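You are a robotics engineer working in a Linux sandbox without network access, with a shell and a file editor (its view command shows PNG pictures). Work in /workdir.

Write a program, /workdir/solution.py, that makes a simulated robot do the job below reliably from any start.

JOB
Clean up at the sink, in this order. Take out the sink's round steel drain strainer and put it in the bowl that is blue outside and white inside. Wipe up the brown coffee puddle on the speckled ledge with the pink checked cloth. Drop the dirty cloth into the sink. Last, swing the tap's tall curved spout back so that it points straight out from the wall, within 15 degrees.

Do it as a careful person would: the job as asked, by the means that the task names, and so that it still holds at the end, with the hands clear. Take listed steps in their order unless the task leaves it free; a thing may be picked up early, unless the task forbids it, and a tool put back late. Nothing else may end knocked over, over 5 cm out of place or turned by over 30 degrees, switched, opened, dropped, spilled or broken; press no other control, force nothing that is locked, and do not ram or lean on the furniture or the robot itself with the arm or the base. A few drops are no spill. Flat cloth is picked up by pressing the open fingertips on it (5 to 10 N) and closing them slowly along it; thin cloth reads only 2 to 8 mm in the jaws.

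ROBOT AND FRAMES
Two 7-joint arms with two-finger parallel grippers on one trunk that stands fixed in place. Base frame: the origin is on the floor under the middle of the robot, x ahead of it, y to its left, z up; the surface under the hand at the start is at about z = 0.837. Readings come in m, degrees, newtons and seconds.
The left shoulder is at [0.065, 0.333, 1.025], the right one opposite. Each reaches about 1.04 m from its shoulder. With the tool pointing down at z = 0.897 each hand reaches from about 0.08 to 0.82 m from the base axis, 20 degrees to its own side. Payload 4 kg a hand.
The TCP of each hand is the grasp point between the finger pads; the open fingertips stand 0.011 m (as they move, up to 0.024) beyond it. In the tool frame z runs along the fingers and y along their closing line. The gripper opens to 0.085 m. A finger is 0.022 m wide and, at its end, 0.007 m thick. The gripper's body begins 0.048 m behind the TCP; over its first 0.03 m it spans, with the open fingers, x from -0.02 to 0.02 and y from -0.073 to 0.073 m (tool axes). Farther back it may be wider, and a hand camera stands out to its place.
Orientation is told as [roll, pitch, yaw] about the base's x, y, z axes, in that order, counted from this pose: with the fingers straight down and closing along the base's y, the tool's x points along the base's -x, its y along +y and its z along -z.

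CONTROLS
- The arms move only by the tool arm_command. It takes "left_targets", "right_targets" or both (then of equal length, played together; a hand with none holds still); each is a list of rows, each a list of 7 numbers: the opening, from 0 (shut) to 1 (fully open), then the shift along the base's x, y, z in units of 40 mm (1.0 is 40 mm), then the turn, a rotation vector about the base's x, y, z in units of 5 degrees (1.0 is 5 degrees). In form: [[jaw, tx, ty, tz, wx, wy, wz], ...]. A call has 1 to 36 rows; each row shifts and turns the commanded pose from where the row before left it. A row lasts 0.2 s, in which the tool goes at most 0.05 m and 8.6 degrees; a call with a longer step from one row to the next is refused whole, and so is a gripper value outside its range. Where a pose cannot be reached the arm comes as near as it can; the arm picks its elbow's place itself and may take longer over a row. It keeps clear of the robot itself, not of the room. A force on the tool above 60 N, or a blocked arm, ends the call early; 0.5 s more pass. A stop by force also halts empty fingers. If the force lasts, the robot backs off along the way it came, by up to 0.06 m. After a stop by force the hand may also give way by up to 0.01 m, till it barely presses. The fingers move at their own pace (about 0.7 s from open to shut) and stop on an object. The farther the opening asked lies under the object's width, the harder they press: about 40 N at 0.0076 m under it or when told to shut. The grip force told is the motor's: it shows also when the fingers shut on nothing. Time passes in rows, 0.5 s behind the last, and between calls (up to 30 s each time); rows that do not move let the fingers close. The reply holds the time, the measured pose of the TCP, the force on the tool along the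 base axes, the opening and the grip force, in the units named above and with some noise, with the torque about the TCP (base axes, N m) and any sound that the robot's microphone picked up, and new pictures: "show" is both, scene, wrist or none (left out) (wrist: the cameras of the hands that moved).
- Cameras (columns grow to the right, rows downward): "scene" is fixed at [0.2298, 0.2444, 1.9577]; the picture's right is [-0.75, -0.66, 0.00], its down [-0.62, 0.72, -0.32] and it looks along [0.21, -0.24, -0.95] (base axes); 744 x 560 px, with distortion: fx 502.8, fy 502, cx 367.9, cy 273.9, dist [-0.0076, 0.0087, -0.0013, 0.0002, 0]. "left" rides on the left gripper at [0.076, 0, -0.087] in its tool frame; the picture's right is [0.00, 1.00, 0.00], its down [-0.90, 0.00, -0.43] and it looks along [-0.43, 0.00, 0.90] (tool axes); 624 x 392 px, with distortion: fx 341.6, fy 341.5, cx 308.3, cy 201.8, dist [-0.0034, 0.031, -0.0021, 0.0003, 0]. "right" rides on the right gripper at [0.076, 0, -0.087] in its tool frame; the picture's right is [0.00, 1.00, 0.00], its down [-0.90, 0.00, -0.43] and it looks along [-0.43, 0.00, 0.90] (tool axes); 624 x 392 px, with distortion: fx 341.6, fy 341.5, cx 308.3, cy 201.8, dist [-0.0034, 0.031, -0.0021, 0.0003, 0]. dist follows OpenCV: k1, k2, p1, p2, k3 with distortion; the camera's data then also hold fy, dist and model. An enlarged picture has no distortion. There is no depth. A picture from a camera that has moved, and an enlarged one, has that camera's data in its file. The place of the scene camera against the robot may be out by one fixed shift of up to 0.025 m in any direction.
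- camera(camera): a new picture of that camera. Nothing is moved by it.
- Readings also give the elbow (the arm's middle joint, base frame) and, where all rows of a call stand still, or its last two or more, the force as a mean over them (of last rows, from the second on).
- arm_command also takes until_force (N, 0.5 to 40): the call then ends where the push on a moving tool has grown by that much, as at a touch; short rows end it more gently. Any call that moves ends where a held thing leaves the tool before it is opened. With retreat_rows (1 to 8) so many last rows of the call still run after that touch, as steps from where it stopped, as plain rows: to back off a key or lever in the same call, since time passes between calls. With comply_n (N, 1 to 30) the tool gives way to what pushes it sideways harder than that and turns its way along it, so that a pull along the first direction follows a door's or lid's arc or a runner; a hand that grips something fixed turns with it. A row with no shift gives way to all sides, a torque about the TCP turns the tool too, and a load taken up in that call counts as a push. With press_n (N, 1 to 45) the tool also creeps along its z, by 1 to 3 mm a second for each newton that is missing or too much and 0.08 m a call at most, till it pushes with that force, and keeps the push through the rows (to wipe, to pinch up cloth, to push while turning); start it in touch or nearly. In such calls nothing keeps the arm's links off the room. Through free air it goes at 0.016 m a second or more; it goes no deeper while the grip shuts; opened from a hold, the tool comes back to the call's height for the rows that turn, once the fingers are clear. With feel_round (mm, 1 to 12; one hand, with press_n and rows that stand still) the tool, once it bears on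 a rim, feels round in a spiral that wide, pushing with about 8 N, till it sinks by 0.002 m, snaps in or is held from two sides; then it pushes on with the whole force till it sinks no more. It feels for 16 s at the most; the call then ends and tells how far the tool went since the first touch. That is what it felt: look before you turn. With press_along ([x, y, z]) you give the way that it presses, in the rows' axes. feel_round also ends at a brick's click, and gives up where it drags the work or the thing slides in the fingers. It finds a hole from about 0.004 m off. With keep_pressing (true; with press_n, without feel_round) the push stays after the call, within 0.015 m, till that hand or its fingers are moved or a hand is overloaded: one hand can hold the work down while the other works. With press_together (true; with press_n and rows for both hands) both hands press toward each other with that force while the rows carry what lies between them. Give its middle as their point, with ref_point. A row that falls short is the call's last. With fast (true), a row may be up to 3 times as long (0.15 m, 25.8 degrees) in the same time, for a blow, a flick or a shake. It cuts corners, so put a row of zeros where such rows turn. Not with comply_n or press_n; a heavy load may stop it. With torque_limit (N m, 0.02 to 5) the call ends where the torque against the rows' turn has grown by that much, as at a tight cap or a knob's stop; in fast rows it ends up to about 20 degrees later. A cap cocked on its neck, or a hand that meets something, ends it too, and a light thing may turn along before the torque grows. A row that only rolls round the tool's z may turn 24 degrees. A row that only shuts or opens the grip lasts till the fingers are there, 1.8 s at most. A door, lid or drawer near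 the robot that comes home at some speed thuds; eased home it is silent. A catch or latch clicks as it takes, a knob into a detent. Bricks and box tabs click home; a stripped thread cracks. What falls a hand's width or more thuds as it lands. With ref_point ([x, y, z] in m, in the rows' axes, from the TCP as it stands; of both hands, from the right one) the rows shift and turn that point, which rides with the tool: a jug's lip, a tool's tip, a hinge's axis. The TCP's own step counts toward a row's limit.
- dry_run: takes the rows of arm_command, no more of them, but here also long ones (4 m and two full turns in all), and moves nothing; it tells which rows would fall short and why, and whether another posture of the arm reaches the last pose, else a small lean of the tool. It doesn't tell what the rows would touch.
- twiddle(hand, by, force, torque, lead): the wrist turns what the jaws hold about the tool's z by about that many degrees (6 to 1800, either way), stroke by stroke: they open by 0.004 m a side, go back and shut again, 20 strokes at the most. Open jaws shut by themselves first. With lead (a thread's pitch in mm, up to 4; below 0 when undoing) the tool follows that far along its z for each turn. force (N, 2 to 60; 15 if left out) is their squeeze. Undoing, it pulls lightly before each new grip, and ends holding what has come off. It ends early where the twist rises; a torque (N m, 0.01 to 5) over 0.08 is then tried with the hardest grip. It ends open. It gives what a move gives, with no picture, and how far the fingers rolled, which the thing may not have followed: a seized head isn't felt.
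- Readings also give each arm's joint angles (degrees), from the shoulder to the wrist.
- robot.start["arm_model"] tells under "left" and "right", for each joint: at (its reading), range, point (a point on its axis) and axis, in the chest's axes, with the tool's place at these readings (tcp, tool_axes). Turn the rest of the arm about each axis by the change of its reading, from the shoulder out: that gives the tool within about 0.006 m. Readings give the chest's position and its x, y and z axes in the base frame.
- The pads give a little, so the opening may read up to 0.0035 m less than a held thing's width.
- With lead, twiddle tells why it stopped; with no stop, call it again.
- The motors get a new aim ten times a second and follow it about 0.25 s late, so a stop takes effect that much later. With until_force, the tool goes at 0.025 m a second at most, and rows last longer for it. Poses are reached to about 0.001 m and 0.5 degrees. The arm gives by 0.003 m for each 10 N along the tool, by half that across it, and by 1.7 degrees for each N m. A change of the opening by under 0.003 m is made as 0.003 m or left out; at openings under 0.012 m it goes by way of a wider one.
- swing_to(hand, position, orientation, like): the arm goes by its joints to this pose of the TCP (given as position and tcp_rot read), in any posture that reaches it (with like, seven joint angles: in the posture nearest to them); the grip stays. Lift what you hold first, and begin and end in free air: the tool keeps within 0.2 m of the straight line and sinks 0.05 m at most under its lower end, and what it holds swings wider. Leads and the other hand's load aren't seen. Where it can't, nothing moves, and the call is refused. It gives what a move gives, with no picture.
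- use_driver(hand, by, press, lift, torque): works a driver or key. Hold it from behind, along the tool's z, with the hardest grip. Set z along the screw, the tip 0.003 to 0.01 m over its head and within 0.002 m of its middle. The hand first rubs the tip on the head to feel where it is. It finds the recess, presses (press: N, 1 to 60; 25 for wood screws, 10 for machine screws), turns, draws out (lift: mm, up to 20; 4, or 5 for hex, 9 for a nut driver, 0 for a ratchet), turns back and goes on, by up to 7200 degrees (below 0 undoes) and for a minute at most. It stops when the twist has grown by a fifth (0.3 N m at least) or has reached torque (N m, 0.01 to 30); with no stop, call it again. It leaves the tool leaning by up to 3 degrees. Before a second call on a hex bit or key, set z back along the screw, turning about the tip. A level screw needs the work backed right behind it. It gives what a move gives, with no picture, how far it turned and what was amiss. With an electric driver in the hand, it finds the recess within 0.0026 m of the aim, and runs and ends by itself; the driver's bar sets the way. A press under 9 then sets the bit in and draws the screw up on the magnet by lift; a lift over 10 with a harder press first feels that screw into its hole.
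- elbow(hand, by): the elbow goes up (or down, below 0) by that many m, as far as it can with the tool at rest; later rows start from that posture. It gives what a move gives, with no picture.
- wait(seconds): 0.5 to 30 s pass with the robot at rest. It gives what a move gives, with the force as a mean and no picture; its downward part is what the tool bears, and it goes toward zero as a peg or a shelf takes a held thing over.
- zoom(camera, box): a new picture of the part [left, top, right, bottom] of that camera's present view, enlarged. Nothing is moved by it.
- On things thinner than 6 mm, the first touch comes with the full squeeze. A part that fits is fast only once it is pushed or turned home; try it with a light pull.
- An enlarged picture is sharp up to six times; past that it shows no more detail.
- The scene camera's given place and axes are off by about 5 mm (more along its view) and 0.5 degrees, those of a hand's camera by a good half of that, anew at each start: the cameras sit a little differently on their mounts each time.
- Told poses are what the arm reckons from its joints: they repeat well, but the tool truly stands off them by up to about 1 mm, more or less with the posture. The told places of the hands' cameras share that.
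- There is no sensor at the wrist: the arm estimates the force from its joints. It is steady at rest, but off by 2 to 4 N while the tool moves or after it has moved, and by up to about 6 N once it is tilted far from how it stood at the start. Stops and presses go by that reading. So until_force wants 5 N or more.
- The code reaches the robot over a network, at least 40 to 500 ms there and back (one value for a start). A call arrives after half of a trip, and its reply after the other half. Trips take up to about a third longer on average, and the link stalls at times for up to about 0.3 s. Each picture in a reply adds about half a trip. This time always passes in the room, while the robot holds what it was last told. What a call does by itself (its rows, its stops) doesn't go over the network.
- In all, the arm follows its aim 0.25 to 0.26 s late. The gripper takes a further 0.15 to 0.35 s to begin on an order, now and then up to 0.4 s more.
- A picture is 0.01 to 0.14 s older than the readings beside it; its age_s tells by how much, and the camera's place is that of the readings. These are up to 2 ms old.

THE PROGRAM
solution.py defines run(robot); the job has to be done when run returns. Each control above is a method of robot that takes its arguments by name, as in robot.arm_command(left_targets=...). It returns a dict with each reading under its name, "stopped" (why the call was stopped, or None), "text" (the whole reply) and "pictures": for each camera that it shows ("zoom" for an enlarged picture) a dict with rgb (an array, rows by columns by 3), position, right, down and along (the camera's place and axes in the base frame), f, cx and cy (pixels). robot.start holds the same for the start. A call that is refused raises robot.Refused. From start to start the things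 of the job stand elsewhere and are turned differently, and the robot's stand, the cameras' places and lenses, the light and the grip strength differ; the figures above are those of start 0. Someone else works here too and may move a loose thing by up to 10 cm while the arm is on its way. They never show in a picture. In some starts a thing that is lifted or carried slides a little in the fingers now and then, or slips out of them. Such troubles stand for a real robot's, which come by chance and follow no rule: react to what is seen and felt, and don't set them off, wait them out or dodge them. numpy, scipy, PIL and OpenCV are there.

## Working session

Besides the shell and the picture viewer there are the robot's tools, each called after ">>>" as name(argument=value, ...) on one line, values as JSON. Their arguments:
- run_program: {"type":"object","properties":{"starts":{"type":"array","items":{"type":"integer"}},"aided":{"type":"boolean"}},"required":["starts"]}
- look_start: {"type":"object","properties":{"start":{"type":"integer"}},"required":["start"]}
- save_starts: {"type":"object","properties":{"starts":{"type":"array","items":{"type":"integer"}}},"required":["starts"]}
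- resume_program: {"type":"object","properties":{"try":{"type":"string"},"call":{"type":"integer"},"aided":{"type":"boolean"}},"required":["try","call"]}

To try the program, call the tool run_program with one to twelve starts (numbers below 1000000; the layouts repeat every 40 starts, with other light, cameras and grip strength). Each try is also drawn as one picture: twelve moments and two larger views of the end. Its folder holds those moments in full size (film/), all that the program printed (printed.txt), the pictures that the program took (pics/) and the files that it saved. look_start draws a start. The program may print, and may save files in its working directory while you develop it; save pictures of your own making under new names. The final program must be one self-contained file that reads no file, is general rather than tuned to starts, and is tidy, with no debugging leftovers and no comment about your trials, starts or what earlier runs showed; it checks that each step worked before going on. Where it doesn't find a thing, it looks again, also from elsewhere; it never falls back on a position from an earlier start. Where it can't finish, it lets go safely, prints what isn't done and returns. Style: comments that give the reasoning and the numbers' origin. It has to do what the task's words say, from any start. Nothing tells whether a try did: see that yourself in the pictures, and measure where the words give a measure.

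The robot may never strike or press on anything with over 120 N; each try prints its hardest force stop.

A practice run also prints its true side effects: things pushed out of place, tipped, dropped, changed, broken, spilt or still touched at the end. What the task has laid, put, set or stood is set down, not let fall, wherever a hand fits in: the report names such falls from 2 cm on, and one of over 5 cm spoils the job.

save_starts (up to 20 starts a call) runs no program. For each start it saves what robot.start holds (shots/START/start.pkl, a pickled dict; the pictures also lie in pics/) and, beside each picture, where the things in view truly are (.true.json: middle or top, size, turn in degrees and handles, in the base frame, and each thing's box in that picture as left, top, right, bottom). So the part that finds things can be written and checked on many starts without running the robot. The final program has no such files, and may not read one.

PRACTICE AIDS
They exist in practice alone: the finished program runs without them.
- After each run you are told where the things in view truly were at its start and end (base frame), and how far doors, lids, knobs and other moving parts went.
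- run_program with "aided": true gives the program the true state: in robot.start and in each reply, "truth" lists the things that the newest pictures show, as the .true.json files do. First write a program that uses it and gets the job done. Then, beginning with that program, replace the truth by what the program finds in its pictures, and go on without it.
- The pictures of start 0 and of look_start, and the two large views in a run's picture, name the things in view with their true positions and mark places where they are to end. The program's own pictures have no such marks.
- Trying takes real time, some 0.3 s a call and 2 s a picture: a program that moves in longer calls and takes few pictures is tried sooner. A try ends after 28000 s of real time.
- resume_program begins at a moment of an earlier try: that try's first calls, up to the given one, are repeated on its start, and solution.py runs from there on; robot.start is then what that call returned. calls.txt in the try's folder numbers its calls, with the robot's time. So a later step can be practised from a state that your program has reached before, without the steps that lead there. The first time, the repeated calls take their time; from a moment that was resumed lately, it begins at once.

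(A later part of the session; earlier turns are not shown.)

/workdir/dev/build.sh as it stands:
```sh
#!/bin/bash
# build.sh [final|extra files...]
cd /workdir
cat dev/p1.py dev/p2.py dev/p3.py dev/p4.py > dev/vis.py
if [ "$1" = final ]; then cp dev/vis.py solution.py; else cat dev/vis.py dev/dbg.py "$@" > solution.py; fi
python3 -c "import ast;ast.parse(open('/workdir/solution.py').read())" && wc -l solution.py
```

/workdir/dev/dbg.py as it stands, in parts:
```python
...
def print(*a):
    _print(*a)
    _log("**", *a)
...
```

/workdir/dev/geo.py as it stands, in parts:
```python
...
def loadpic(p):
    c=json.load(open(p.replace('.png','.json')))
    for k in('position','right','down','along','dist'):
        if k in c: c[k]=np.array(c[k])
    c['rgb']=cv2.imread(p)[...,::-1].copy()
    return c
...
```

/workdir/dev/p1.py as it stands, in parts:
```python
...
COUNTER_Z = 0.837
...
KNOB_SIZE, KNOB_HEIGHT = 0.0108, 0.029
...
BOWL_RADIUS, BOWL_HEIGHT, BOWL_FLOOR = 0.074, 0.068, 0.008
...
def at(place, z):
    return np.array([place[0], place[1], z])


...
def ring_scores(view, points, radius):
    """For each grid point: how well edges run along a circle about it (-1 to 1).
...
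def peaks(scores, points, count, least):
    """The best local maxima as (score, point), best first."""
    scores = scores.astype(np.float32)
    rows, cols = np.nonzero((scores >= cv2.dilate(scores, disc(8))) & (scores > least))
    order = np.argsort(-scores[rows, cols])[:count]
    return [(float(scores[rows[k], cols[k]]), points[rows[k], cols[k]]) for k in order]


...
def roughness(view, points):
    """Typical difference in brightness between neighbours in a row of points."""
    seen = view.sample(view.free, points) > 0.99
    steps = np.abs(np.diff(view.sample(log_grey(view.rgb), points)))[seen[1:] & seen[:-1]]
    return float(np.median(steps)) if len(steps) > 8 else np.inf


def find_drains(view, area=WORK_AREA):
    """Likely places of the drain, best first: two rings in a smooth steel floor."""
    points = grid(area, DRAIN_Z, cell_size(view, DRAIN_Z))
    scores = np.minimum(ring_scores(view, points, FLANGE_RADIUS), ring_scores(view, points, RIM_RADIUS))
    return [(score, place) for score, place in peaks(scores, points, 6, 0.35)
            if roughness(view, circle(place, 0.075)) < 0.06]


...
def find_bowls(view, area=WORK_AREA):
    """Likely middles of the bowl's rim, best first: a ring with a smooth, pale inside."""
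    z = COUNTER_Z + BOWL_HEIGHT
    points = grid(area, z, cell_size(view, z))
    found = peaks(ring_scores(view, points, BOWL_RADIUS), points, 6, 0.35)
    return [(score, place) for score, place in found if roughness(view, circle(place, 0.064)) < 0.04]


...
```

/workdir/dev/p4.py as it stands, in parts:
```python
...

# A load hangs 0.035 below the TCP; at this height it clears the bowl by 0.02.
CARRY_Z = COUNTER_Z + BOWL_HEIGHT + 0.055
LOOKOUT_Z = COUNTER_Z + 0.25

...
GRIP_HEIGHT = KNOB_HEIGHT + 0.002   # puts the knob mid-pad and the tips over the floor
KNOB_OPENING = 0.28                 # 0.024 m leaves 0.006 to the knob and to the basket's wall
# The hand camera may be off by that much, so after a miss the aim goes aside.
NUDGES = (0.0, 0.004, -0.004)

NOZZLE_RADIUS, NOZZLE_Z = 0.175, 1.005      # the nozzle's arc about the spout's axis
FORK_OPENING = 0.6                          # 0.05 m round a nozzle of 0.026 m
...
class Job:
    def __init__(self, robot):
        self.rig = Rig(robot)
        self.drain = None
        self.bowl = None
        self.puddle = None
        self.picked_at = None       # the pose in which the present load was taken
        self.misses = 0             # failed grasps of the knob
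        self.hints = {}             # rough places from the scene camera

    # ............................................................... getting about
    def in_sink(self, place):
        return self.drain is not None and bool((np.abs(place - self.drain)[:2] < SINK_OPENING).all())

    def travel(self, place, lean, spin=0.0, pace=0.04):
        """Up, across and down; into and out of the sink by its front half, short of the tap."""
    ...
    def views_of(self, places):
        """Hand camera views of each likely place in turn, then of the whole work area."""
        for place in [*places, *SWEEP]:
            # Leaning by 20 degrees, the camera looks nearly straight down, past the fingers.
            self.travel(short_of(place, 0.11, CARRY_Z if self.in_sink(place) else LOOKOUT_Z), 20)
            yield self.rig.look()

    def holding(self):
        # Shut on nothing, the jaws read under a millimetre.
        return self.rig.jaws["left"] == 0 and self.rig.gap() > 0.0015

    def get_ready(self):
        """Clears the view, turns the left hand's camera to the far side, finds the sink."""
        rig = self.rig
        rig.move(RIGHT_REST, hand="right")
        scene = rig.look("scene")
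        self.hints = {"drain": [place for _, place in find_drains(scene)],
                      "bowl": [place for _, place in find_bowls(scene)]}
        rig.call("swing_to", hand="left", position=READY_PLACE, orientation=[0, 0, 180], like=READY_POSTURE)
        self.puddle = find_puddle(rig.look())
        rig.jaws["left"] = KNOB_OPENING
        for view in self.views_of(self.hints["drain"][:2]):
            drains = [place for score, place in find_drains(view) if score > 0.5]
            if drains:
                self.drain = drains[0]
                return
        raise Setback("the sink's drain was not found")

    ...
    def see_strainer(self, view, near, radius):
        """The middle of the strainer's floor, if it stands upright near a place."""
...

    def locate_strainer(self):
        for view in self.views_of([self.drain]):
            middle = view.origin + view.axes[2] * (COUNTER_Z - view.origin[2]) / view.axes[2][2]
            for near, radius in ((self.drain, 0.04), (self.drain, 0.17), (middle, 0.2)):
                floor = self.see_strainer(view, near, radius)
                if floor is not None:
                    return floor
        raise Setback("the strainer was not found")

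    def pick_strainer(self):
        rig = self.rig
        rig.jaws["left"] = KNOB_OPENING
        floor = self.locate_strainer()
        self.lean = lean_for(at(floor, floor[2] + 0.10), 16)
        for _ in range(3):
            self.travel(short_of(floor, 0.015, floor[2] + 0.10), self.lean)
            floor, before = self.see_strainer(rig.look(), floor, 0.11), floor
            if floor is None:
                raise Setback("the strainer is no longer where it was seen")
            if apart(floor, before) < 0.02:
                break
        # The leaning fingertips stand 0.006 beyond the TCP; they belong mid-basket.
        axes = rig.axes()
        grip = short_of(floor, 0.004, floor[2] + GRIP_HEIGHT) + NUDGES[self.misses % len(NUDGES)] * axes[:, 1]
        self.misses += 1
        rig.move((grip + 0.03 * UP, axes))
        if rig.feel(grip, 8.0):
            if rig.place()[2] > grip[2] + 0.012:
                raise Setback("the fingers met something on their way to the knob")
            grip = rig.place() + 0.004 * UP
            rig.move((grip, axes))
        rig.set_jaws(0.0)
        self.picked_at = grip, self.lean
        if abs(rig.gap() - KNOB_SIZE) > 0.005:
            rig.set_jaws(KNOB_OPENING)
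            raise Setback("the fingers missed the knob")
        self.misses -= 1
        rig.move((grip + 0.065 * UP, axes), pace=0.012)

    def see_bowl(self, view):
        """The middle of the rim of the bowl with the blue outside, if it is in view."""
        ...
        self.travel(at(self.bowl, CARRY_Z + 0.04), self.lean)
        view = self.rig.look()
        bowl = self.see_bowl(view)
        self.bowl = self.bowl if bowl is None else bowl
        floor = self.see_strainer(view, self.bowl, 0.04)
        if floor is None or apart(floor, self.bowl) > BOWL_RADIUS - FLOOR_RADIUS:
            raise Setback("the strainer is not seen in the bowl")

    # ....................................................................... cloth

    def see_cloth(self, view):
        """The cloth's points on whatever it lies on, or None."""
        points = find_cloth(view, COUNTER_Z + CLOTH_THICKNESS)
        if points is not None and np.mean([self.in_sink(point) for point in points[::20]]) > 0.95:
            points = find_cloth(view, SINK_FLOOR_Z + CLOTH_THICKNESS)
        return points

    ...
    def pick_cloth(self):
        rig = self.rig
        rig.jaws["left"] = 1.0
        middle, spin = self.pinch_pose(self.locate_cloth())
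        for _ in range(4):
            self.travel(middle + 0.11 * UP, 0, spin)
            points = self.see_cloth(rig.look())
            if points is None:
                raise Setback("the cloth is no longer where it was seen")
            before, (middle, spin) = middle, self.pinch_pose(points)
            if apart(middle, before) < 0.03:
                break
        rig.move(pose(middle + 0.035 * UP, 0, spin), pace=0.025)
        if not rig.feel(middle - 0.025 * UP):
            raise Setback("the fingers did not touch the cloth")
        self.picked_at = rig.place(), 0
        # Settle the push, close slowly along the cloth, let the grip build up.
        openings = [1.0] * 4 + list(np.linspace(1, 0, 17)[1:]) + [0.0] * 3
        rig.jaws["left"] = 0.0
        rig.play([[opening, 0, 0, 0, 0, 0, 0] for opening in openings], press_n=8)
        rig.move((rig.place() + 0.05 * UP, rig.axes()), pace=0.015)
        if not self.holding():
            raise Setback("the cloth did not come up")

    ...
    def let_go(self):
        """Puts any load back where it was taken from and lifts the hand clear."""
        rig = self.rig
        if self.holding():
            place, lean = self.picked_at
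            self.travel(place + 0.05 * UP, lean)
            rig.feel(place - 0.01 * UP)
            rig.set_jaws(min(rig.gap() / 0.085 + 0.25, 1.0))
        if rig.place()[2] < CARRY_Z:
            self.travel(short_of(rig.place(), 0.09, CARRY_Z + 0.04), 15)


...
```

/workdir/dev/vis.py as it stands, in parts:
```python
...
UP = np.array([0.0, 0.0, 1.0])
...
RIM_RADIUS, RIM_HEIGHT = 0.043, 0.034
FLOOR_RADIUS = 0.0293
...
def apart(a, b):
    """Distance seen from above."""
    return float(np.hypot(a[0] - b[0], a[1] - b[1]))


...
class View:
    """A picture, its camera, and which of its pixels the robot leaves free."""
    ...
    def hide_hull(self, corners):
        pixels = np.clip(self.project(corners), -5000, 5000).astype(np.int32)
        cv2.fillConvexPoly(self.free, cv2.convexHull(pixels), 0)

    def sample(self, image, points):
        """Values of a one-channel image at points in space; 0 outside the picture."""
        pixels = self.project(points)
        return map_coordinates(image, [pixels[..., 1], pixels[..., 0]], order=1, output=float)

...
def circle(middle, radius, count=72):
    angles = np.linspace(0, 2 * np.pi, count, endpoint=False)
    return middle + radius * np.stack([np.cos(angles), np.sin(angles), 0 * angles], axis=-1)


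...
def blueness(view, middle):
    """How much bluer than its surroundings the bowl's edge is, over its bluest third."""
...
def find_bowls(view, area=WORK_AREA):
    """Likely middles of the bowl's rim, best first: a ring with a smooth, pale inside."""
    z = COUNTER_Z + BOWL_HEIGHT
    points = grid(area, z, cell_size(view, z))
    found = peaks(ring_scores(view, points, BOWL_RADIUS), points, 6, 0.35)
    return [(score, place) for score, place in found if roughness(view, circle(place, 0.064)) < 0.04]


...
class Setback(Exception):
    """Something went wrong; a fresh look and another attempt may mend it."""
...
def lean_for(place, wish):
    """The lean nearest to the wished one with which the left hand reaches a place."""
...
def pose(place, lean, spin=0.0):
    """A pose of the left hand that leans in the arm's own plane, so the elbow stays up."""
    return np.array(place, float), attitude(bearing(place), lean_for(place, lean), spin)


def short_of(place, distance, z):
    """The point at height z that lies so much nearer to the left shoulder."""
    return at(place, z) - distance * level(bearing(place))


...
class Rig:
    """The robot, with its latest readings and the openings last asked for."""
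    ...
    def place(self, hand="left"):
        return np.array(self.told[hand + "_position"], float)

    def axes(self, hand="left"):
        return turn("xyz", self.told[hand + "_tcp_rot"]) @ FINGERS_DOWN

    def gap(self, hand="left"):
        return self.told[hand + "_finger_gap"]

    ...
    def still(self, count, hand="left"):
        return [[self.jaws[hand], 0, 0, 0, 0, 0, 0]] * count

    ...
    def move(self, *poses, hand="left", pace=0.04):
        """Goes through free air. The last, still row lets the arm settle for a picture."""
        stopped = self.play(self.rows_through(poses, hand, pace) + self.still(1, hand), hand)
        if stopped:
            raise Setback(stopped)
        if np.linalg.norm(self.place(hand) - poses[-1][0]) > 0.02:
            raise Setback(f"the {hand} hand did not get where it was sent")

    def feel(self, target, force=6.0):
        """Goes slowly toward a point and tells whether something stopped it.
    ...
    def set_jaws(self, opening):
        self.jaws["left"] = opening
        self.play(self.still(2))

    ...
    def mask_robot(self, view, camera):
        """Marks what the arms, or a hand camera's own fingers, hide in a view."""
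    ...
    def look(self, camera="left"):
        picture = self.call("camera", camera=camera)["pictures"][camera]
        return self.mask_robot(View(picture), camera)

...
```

```bash
cd /workdir; cat runs/012_start19/calls.txt | head -8; cat > dev/t15.py <<'E'
# bowl scores (true / false) over all hand pictures of runs 011/012, with the robot's masks rebuilt from the log
import sys,glob,re,ast,numpy as np,pickle,json
sys.path.insert(0,'dev')
from geo import *; import vis
from vis import *
class R: start={}
def states(d):
    L=open(d+'/log.txt').read().split('\n'); st={}; out=[]; truth={}
    for i,l in enumerate(L):
        m=re.search(r'#\d+ \w+ (left|right) n=.* p=(\[.*?\]) r=(\[.*?\]) q=\[(.*?)\].* gap=([\d.-]+)',l)
        if m:
            h=m[1]; st[h+'_position']=ast.literal_eval(m[2]); st[h+'_tcp_rot']=ast.literal_eval(m[3]); st[h+'_joint angles']=[float(x) for x in m[4].split()]; st[h+'_finger_gap']=float(m[5])
        if 'truth:' in l:
            truth.update({x[0]:x for x in ast.literal_eval(l.split('truth:')[1].strip())})
            if out and out[-1][3]==i-1: out[-1][2].update(truth)
        m=re.search(r"#\d+ (camera|zoom) \{'camera': '(\w+)'",l)
        if m: out.append(((m[1],m[2]),dict(st),dict(truth),i))
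    pics=sorted(p for p in glob.glob(d+'/pics/*.png') if '/000_' not in p)
    return [(k,s,t,p) for (k,s,t,_),p in zip(out,pics)]
def rig_for(d,s):
    n=int(d.split('start')[1])%40
    R.start=pickle.load(open(f'shots/{n}/start.pkl','rb')); r=Rig(R); r.told.update(s); return r
if __name__=='__main__':
  T=[];F=[]
  for d in sorted(glob.glob('runs/012_start*')):
    for (kind,cam),s,t,p in states(d):
        if kind!='camera' or cam=='scene' or 'bowl' not in t: continue
        r=rig_for(d,s); v=r.mask_robot(View(loadpic(p)),cam)
        if v.axes[2][2]>-.6: continue
        if cam=='left' and abs(r.gap()-.011)<.002:
            load=r.place(); v.hide_hull(np.vstack([circle(load, RIM_RADIUS + 0.005), circle(load - RIM_HEIGHT * UP, FLOOR_RADIUS)]))
        b=np.array(t['bowl'][1]); b[2]=.905
        vis_=v.sample(v.free,circle(b,.074)).mean()
        got=False
        for sc,pl in find_bowls(v):
            if apart(pl,b)<.01: T.append((sc,blueness(v,pl),apart(pl,b),vis_,cam,p)); got=True
            else: F.append((sc,blueness(v,pl),apart(pl,b),vis_,cam,p))
        if not got and vis_>.3: print('miss',round(vis_,2),p)
  for cam in('left','right'):
    a=np.array([x[:4] for x in T if x[4]==cam]); print(cam,len(a),'true min',a.min(0).round(3),'max',a.max(0).round(3))
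  for x in sorted(T,key=lambda x:x[0])[:8]+sorted(T,key=lambda x:x[1])[:8]: print('T',np.round(x[:4],3),x[5])
  for x in sorted(F,key=lambda x:-x[0])[:8]+sorted(F,key=lambda x:-x[1])[:6]: print('F',np.round(x[:4],3),x[5])
E
python3 dev/t15.py
```

```text
1 4.1 s arm_command
2 4.8 s camera
3 14.4 s swing_to
4 14.8 s camera
5 17.9 s arm_command
6 18.3 s camera
7 20.7 s arm_command
8 21.1 s camera
left 50 true min [0.617 0.156 0.    0.385] max [0.945 0.512 0.007 1.   ]
right 14 true min [0.418 0.097 0.001 0.208] max [0.925 0.198 0.006 1.   ]
T [0.418 0.099 0.006 0.208] runs/012_start18/pics/046_right.png
T [0.422 0.097 0.006 0.208] runs/012_start18/pics/058_right.png
T [0.617 0.322 0.004 0.394] runs/012_start27/pics/022_left.png
T [0.641 0.314 0.001 0.385] runs/012_start22/pics/022_left.png
T [0.641 0.365 0.002 0.399] runs/012_start18/pics/022_left.png
T [0.658 0.308 0.003 0.405] runs/012_start38/pics/021_left.png
T [0.668 0.399 0.006 0.438] runs/012_start37/pics/022_left.png
T [0.699 0.262 0.005 0.444] runs/012_start14/pics/021_left.png
T [0.422 0.097 0.006 0.208] runs/012_start18/pics/058_right.png
T [0.418 0.099 0.006 0.208] runs/012_start18/pics/046_right.png
T [0.749 0.146 0.002 1.   ] runs/012_start14/pics/058_right.png
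T [0.8   0.149 0.001 1.   ] runs/012_start38/pics/045_right.png
T [0.737 0.151 0.002 1.   ] runs/012_start14/pics/046_right.png
T [0.797 0.153 0.001 1.   ] runs/012_start21/pics/046_right.png
T [0.935 0.156 0.002 0.793] runs/012_start15/pics/005_left.png
T [0.804 0.158 0.001 1.   ] runs/012_start21/pics/059_right.png
F [0.517 0.032 0.259 1.   ] runs/012_start19/pics/061_right.png
F [0.504 0.043 0.26  1.   ] runs/012_start19/pics/049_right.png
F [0.495 0.12  0.672 0.   ] runs/012_start30/pics/064_left.png
F [0.489 0.111 0.499 0.   ] runs/012_start26/pics/067_left.png
F [0.471 0.031 0.32  0.899] runs/012_start38/pics/005_left.png
F [0.466 0.035 0.375 1.   ] runs/012_start14/pics/005_left.png
F [0.455 0.031 0.334 0.823] runs/012_start19/pics/005_left.png
F [0.449 0.044 0.472 0.   ] runs/012_start27/pics/007_left.png
F [0.374 0.25  0.148 0.597] runs/012_start15/pics/048_left.png
F [0.38  0.246 0.148 0.597] runs/012_start15/pics/039_left.png
F [0.375 0.237 0.147 0.597] runs/012_start15/pics/023_left.png
F [0.372 0.234 0.141 0.583] runs/012_start10/pics/023_left.png
F [0.379 0.228 0.146 0.597] runs/012_start15/pics/031_left.png
F [0.378 0.225 0.146 0.597] runs/012_start15/pics/056_left.png
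```

```bash
cd /workdir; cp dev/p4.py dev/p4_v1.py; cp dev/p1.py dev/p1_v1.py; python3 - <<'E'
import re
p=open('dev/p1.py').read()
p=p.replace('''    found = peaks(ring_scores(view, points, BOWL_RADIUS), points, 6, 0.35)
    return [(score, place) for score, place in found if roughness(view, circle(place, 0.064)) < 0.04]''',
'''    # Chance rings in the speckles reach 0.5; a rim that is a third in view passes 0.55.
    found = peaks(ring_scores(view, points, BOWL_RADIUS), points, 4, 0.55)
    return [place for _, place in found if roughness(view, circle(place, 0.064)) < 0.04]''')
p=p.replace('''    return [(score, place) for score, place in peaks(scores, points, 6, 0.35)
            if roughness(view, circle(place, 0.075)) < 0.06]''','''    return [place for _, place in peaks(scores, points, 6, 0.5) if roughness(view, circle(place, 0.075)) < 0.06]''')
open('dev/p1.py','w').write(p)

s=open('dev/p4.py').read()
a=s.index('# A load hangs'); b=s.index('LOOKOUT_Z')
s=s[:a]+'''# A load hangs up to 0.055 below the TCP; at this height it clears the bowl by 0.015.
CARRY_Z = COUNTER_Z + BOWL_HEIGHT + 0.07
'''+s[b:]
s=s.replace('''NUDGES = (0.0, 0.004, -0.004)
''','''NUDGES = (0.0, 0.004, -0.004)
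MOST_SLIDE = 0.024                  # the pads' length beyond the TCP: a load slides no farther
''')
s=s.replace('''        self.picked_at = None       # the pose in which the present load was taken
        self.misses = 0             # failed grasps of the knob
        self.hints = {}             # rough places from the scene camera
''','''        self.picked_at = None       # where the present load was taken
        self.lean = 0.0             # and the fingers' lean there
        self.misses = 0             # failed grasps of the knob
''')
s=s.replace('''            # Leaning by 20 degrees, the camera looks nearly straight down, past the fingers.
            self.travel(short_of(place, 0.11, CARRY_Z if self.in_sink(place) else LOOKOUT_Z), 20)
''','''            place, z = (self.drain, CARRY_Z) if self.in_sink(place) else (place, LOOKOUT_Z)
            # Leaning by 20 degrees, the camera looks nearly straight down, past the fingers.
            self.travel(short_of(place, 0.11, z), 20)
''')
s=s.replace('''        scene = rig.look("scene")
        self.hints = {"drain": [place for _, place in find_drains(scene)],
                      "bowl": [place for _, place in find_bowls(scene)]}
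''','''        guesses = find_drains(rig.look("scene"))
''')
s=s.replace('''self.views_of(self.hints["drain"][:2]):
            drains = [place for score, place in find_drains(view) if score > 0.5]
''','''self.views_of(guesses):
            drains = find_drains(view)
''')
a=s.index('    def locate_strainer(self):'); b=s.index('    # ....................................................................... cloth')
s=s[:a]+'''    def locate_strainer(self):
        # After a miss or a slip it lies near the hand.
        places = [self.drain] if self.picked_at is None else [self.rig.place(), self.drain]
        for view in self.views_of(places):
            middle = view.origin + view.axes[2] * (COUNTER_Z - view.origin[2]) / view.axes[2][2]
            for near, radius in ((self.drain, 0.04), (self.drain, 0.17), (middle, 0.2)):
                floor = self.see_strainer(view, near, radius)
                if floor is not None:
                    return floor
        raise Setback("the strainer was not found")

    def pick_strainer(self):
        rig = self.rig
        rig.jaws["left"] = KNOB_OPENING
        floor = self.locate_strainer()
        self.lean = lean_for(at(floor, floor[2] + 0.10), 16)
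        for _ in range(3):
            self.travel(short_of(floor, 0.015, floor[2] + 0.10), self.lean)
            floor, before = self.see_strainer(rig.look(), floor, 0.11), floor
            if floor is None:
                raise Setback("the strainer is no longer where it was seen")
            if apart(floor, before) < 0.02:
                break
        # The leaning fingertips stand 0.006 beyond the TCP; they belong mid-basket.
        axes = rig.axes()
        grip = short_of(floor, 0.004, floor[2] + GRIP_HEIGHT) + NUDGES[self.misses % len(NUDGES)] * axes[:, 1]
        self.misses += 1
        rig.move((grip + 0.03 * UP, axes))
        if rig.feel(grip, 8.0):
            if rig.place()[2] > grip[2] + 0.012:
                raise Setback("the fingers met something on their way to the knob")
            grip = rig.place() + 0.004 * UP
            rig.move((grip, axes))
        rig.set_jaws(0.0)
        self.picked_at = grip
        if abs(rig.gap() - KNOB_SIZE) > 0.005:
            rig.set_jaws(KNOB_OPENING)
            raise Setback("the fingers missed the knob")
        self.misses -= 1
        rig.move((grip + 0.065 * UP, axes), pace=0.012)

    def see_bowl(self, view):
        """The middle of the rim of the bowl with the blue outside, if it is in view."""
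        if self.holding():
            load = self.rig.place()
            view.hide_hull(np.vstack([circle(load, RIM_RADIUS + 0.005), circle(load - RIM_HEIGHT * UP, FLOOR_RADIUS)]))
        return next((place for place in find_bowls(view) if blueness(view, place) > 0.1), None)

    def bowl_guesses(self):
        if self.bowl is not None:
            yield self.bowl
        yield from find_bowls(self.rig.look("scene"))
        for view in self.views_of([]):
            yield self.see_bowl(view)

    def approach_bowl(self):
        """Ends just over the bowl with a fresh sight of it, in case it has been moved."""
        for guess in self.bowl_guesses():
            for _ in range(3):
                if guess is None:
                    break
                # From a little short of its middle, the far rim shows beyond the load.
                self.travel(short_of(guess, 0.045, CARRY_Z + 0.02), 20)
                guess, before = self.see_bowl(self.rig.look()), guess
                if guess is not None and apart(guess, before) < 0.05:
                    self.bowl = guess
                    return
        raise Setback("the bowl was not found")

    def set_strainer_down(self):
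        rig = self.rig
        self.approach_bowl()
        rest = at(self.bowl, COUNTER_Z + BOWL_FLOOR + GRIP_HEIGHT)
        rig.move(pose(at(rest, CARRY_Z), self.lean), pose(rest + (MOST_SLIDE + 0.012) * UP, self.lean), pace=0.02)
        if not rig.feel(rest - 0.015 * UP) or not self.holding() or rig.place()[2] > rest[2] + MOST_SLIDE + 0.004:
            raise Setback("the strainer did not come to rest on the bowl's floor")
        rig.set_jaws(KNOB_OPENING)

    def move_strainer(self):
        if not self.holding():
            self.pick_strainer()
        self.set_strainer_down()
        self.travel(at(self.bowl, CARRY_Z + 0.025), self.lean)
        view = self.rig.look()
        bowl = self.see_bowl(view)
        self.bowl = self.bowl if bowl is None else bowl
        floor = self.see_strainer(view, self.bowl, 0.04)
        if floor is None or apart(floor, self.bowl) > BOWL_RADIUS - FLOOR_RADIUS:
            raise Setback("the strainer is not seen in the bowl")

'''+s[b:]
s=s.replace("self.picked_at = rig.place(), 0\n","self.picked_at, self.lean = rig.place(), 0.0\n")
s=s.replace('''            place, lean = self.picked_at
            self.travel(place + 0.05 * UP, lean)
            rig.feel(place - 0.01 * UP)''','''            self.travel(self.picked_at + 0.05 * UP, self.lean)
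            rig.feel(self.picked_at - 0.01 * UP)''')
open('dev/p4.py','w').write(s)
E
cat dev/only_strainer.py
grep -h "find_drains" runs/01[12]_*/log.txt | awk '{print $3}' | sort | head -3
cat > dev/drop_probe.py <<'E'


# ===== dev only: drop the strainer on purpose, several times a try, and record how it lands =====
import os as _os, random as _random
_rng = _random.Random()
_drops = [0]
_play = Rig.play
def _truth(rig):
    r = rig.robot.camera(camera="scene"); t = [x for x in r.get("truth", []) if x["name"] == "sink strainer"]
    r = rig.robot.camera(camera="left"); t += [x for x in r.get("truth", []) if x["name"] == "sink strainer"]
    return [(x.get("centre"), x.get("tilt")) for x in t[:1]]
def _sab(self, rows, hand="left", **o):
    held = hand == "left" and self.jaws["left"] == 0 and 0.005 < self.gap() < 0.015
    if held and _drops[0] < MAX_DROPS and len(rows) >= 5 and not o:
        here = self.place()
        if here[2] > 0.68 or _rng.random() < 0.2:
            k = _rng.randrange(0, max(1, int(len(rows) * SHARE)))
            part = [list(r) for r in rows[:k + 3]]
            for r in part[k:]:
                r[0] = 0.26
            _play(self, part, hand)
            _play(self, self.still(3), hand)
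            _drops[0] += 1
            print("DROP", _drops[0], "from", here.round(3), "row", k, "of", len(rows), "hand", self.place().round(3), "->", _truth(self))
            return "the held thing left the tool"
    return _play(self, rows, hand, **o)
Rig.play = _sab
MAX_DROPS, SHARE = 3, 0.7
ATTEMPTS = 6
E
dev/build.sh dev/only_strainer.py dev/drop_probe.py
```

```text
for _f in ("clear_puddle", "drop_cloth", "straighten_spout"):
    setattr(Job, _f, lambda self: None)
((0.647,
((0.769,
((0.769,
1073 solution.py
```

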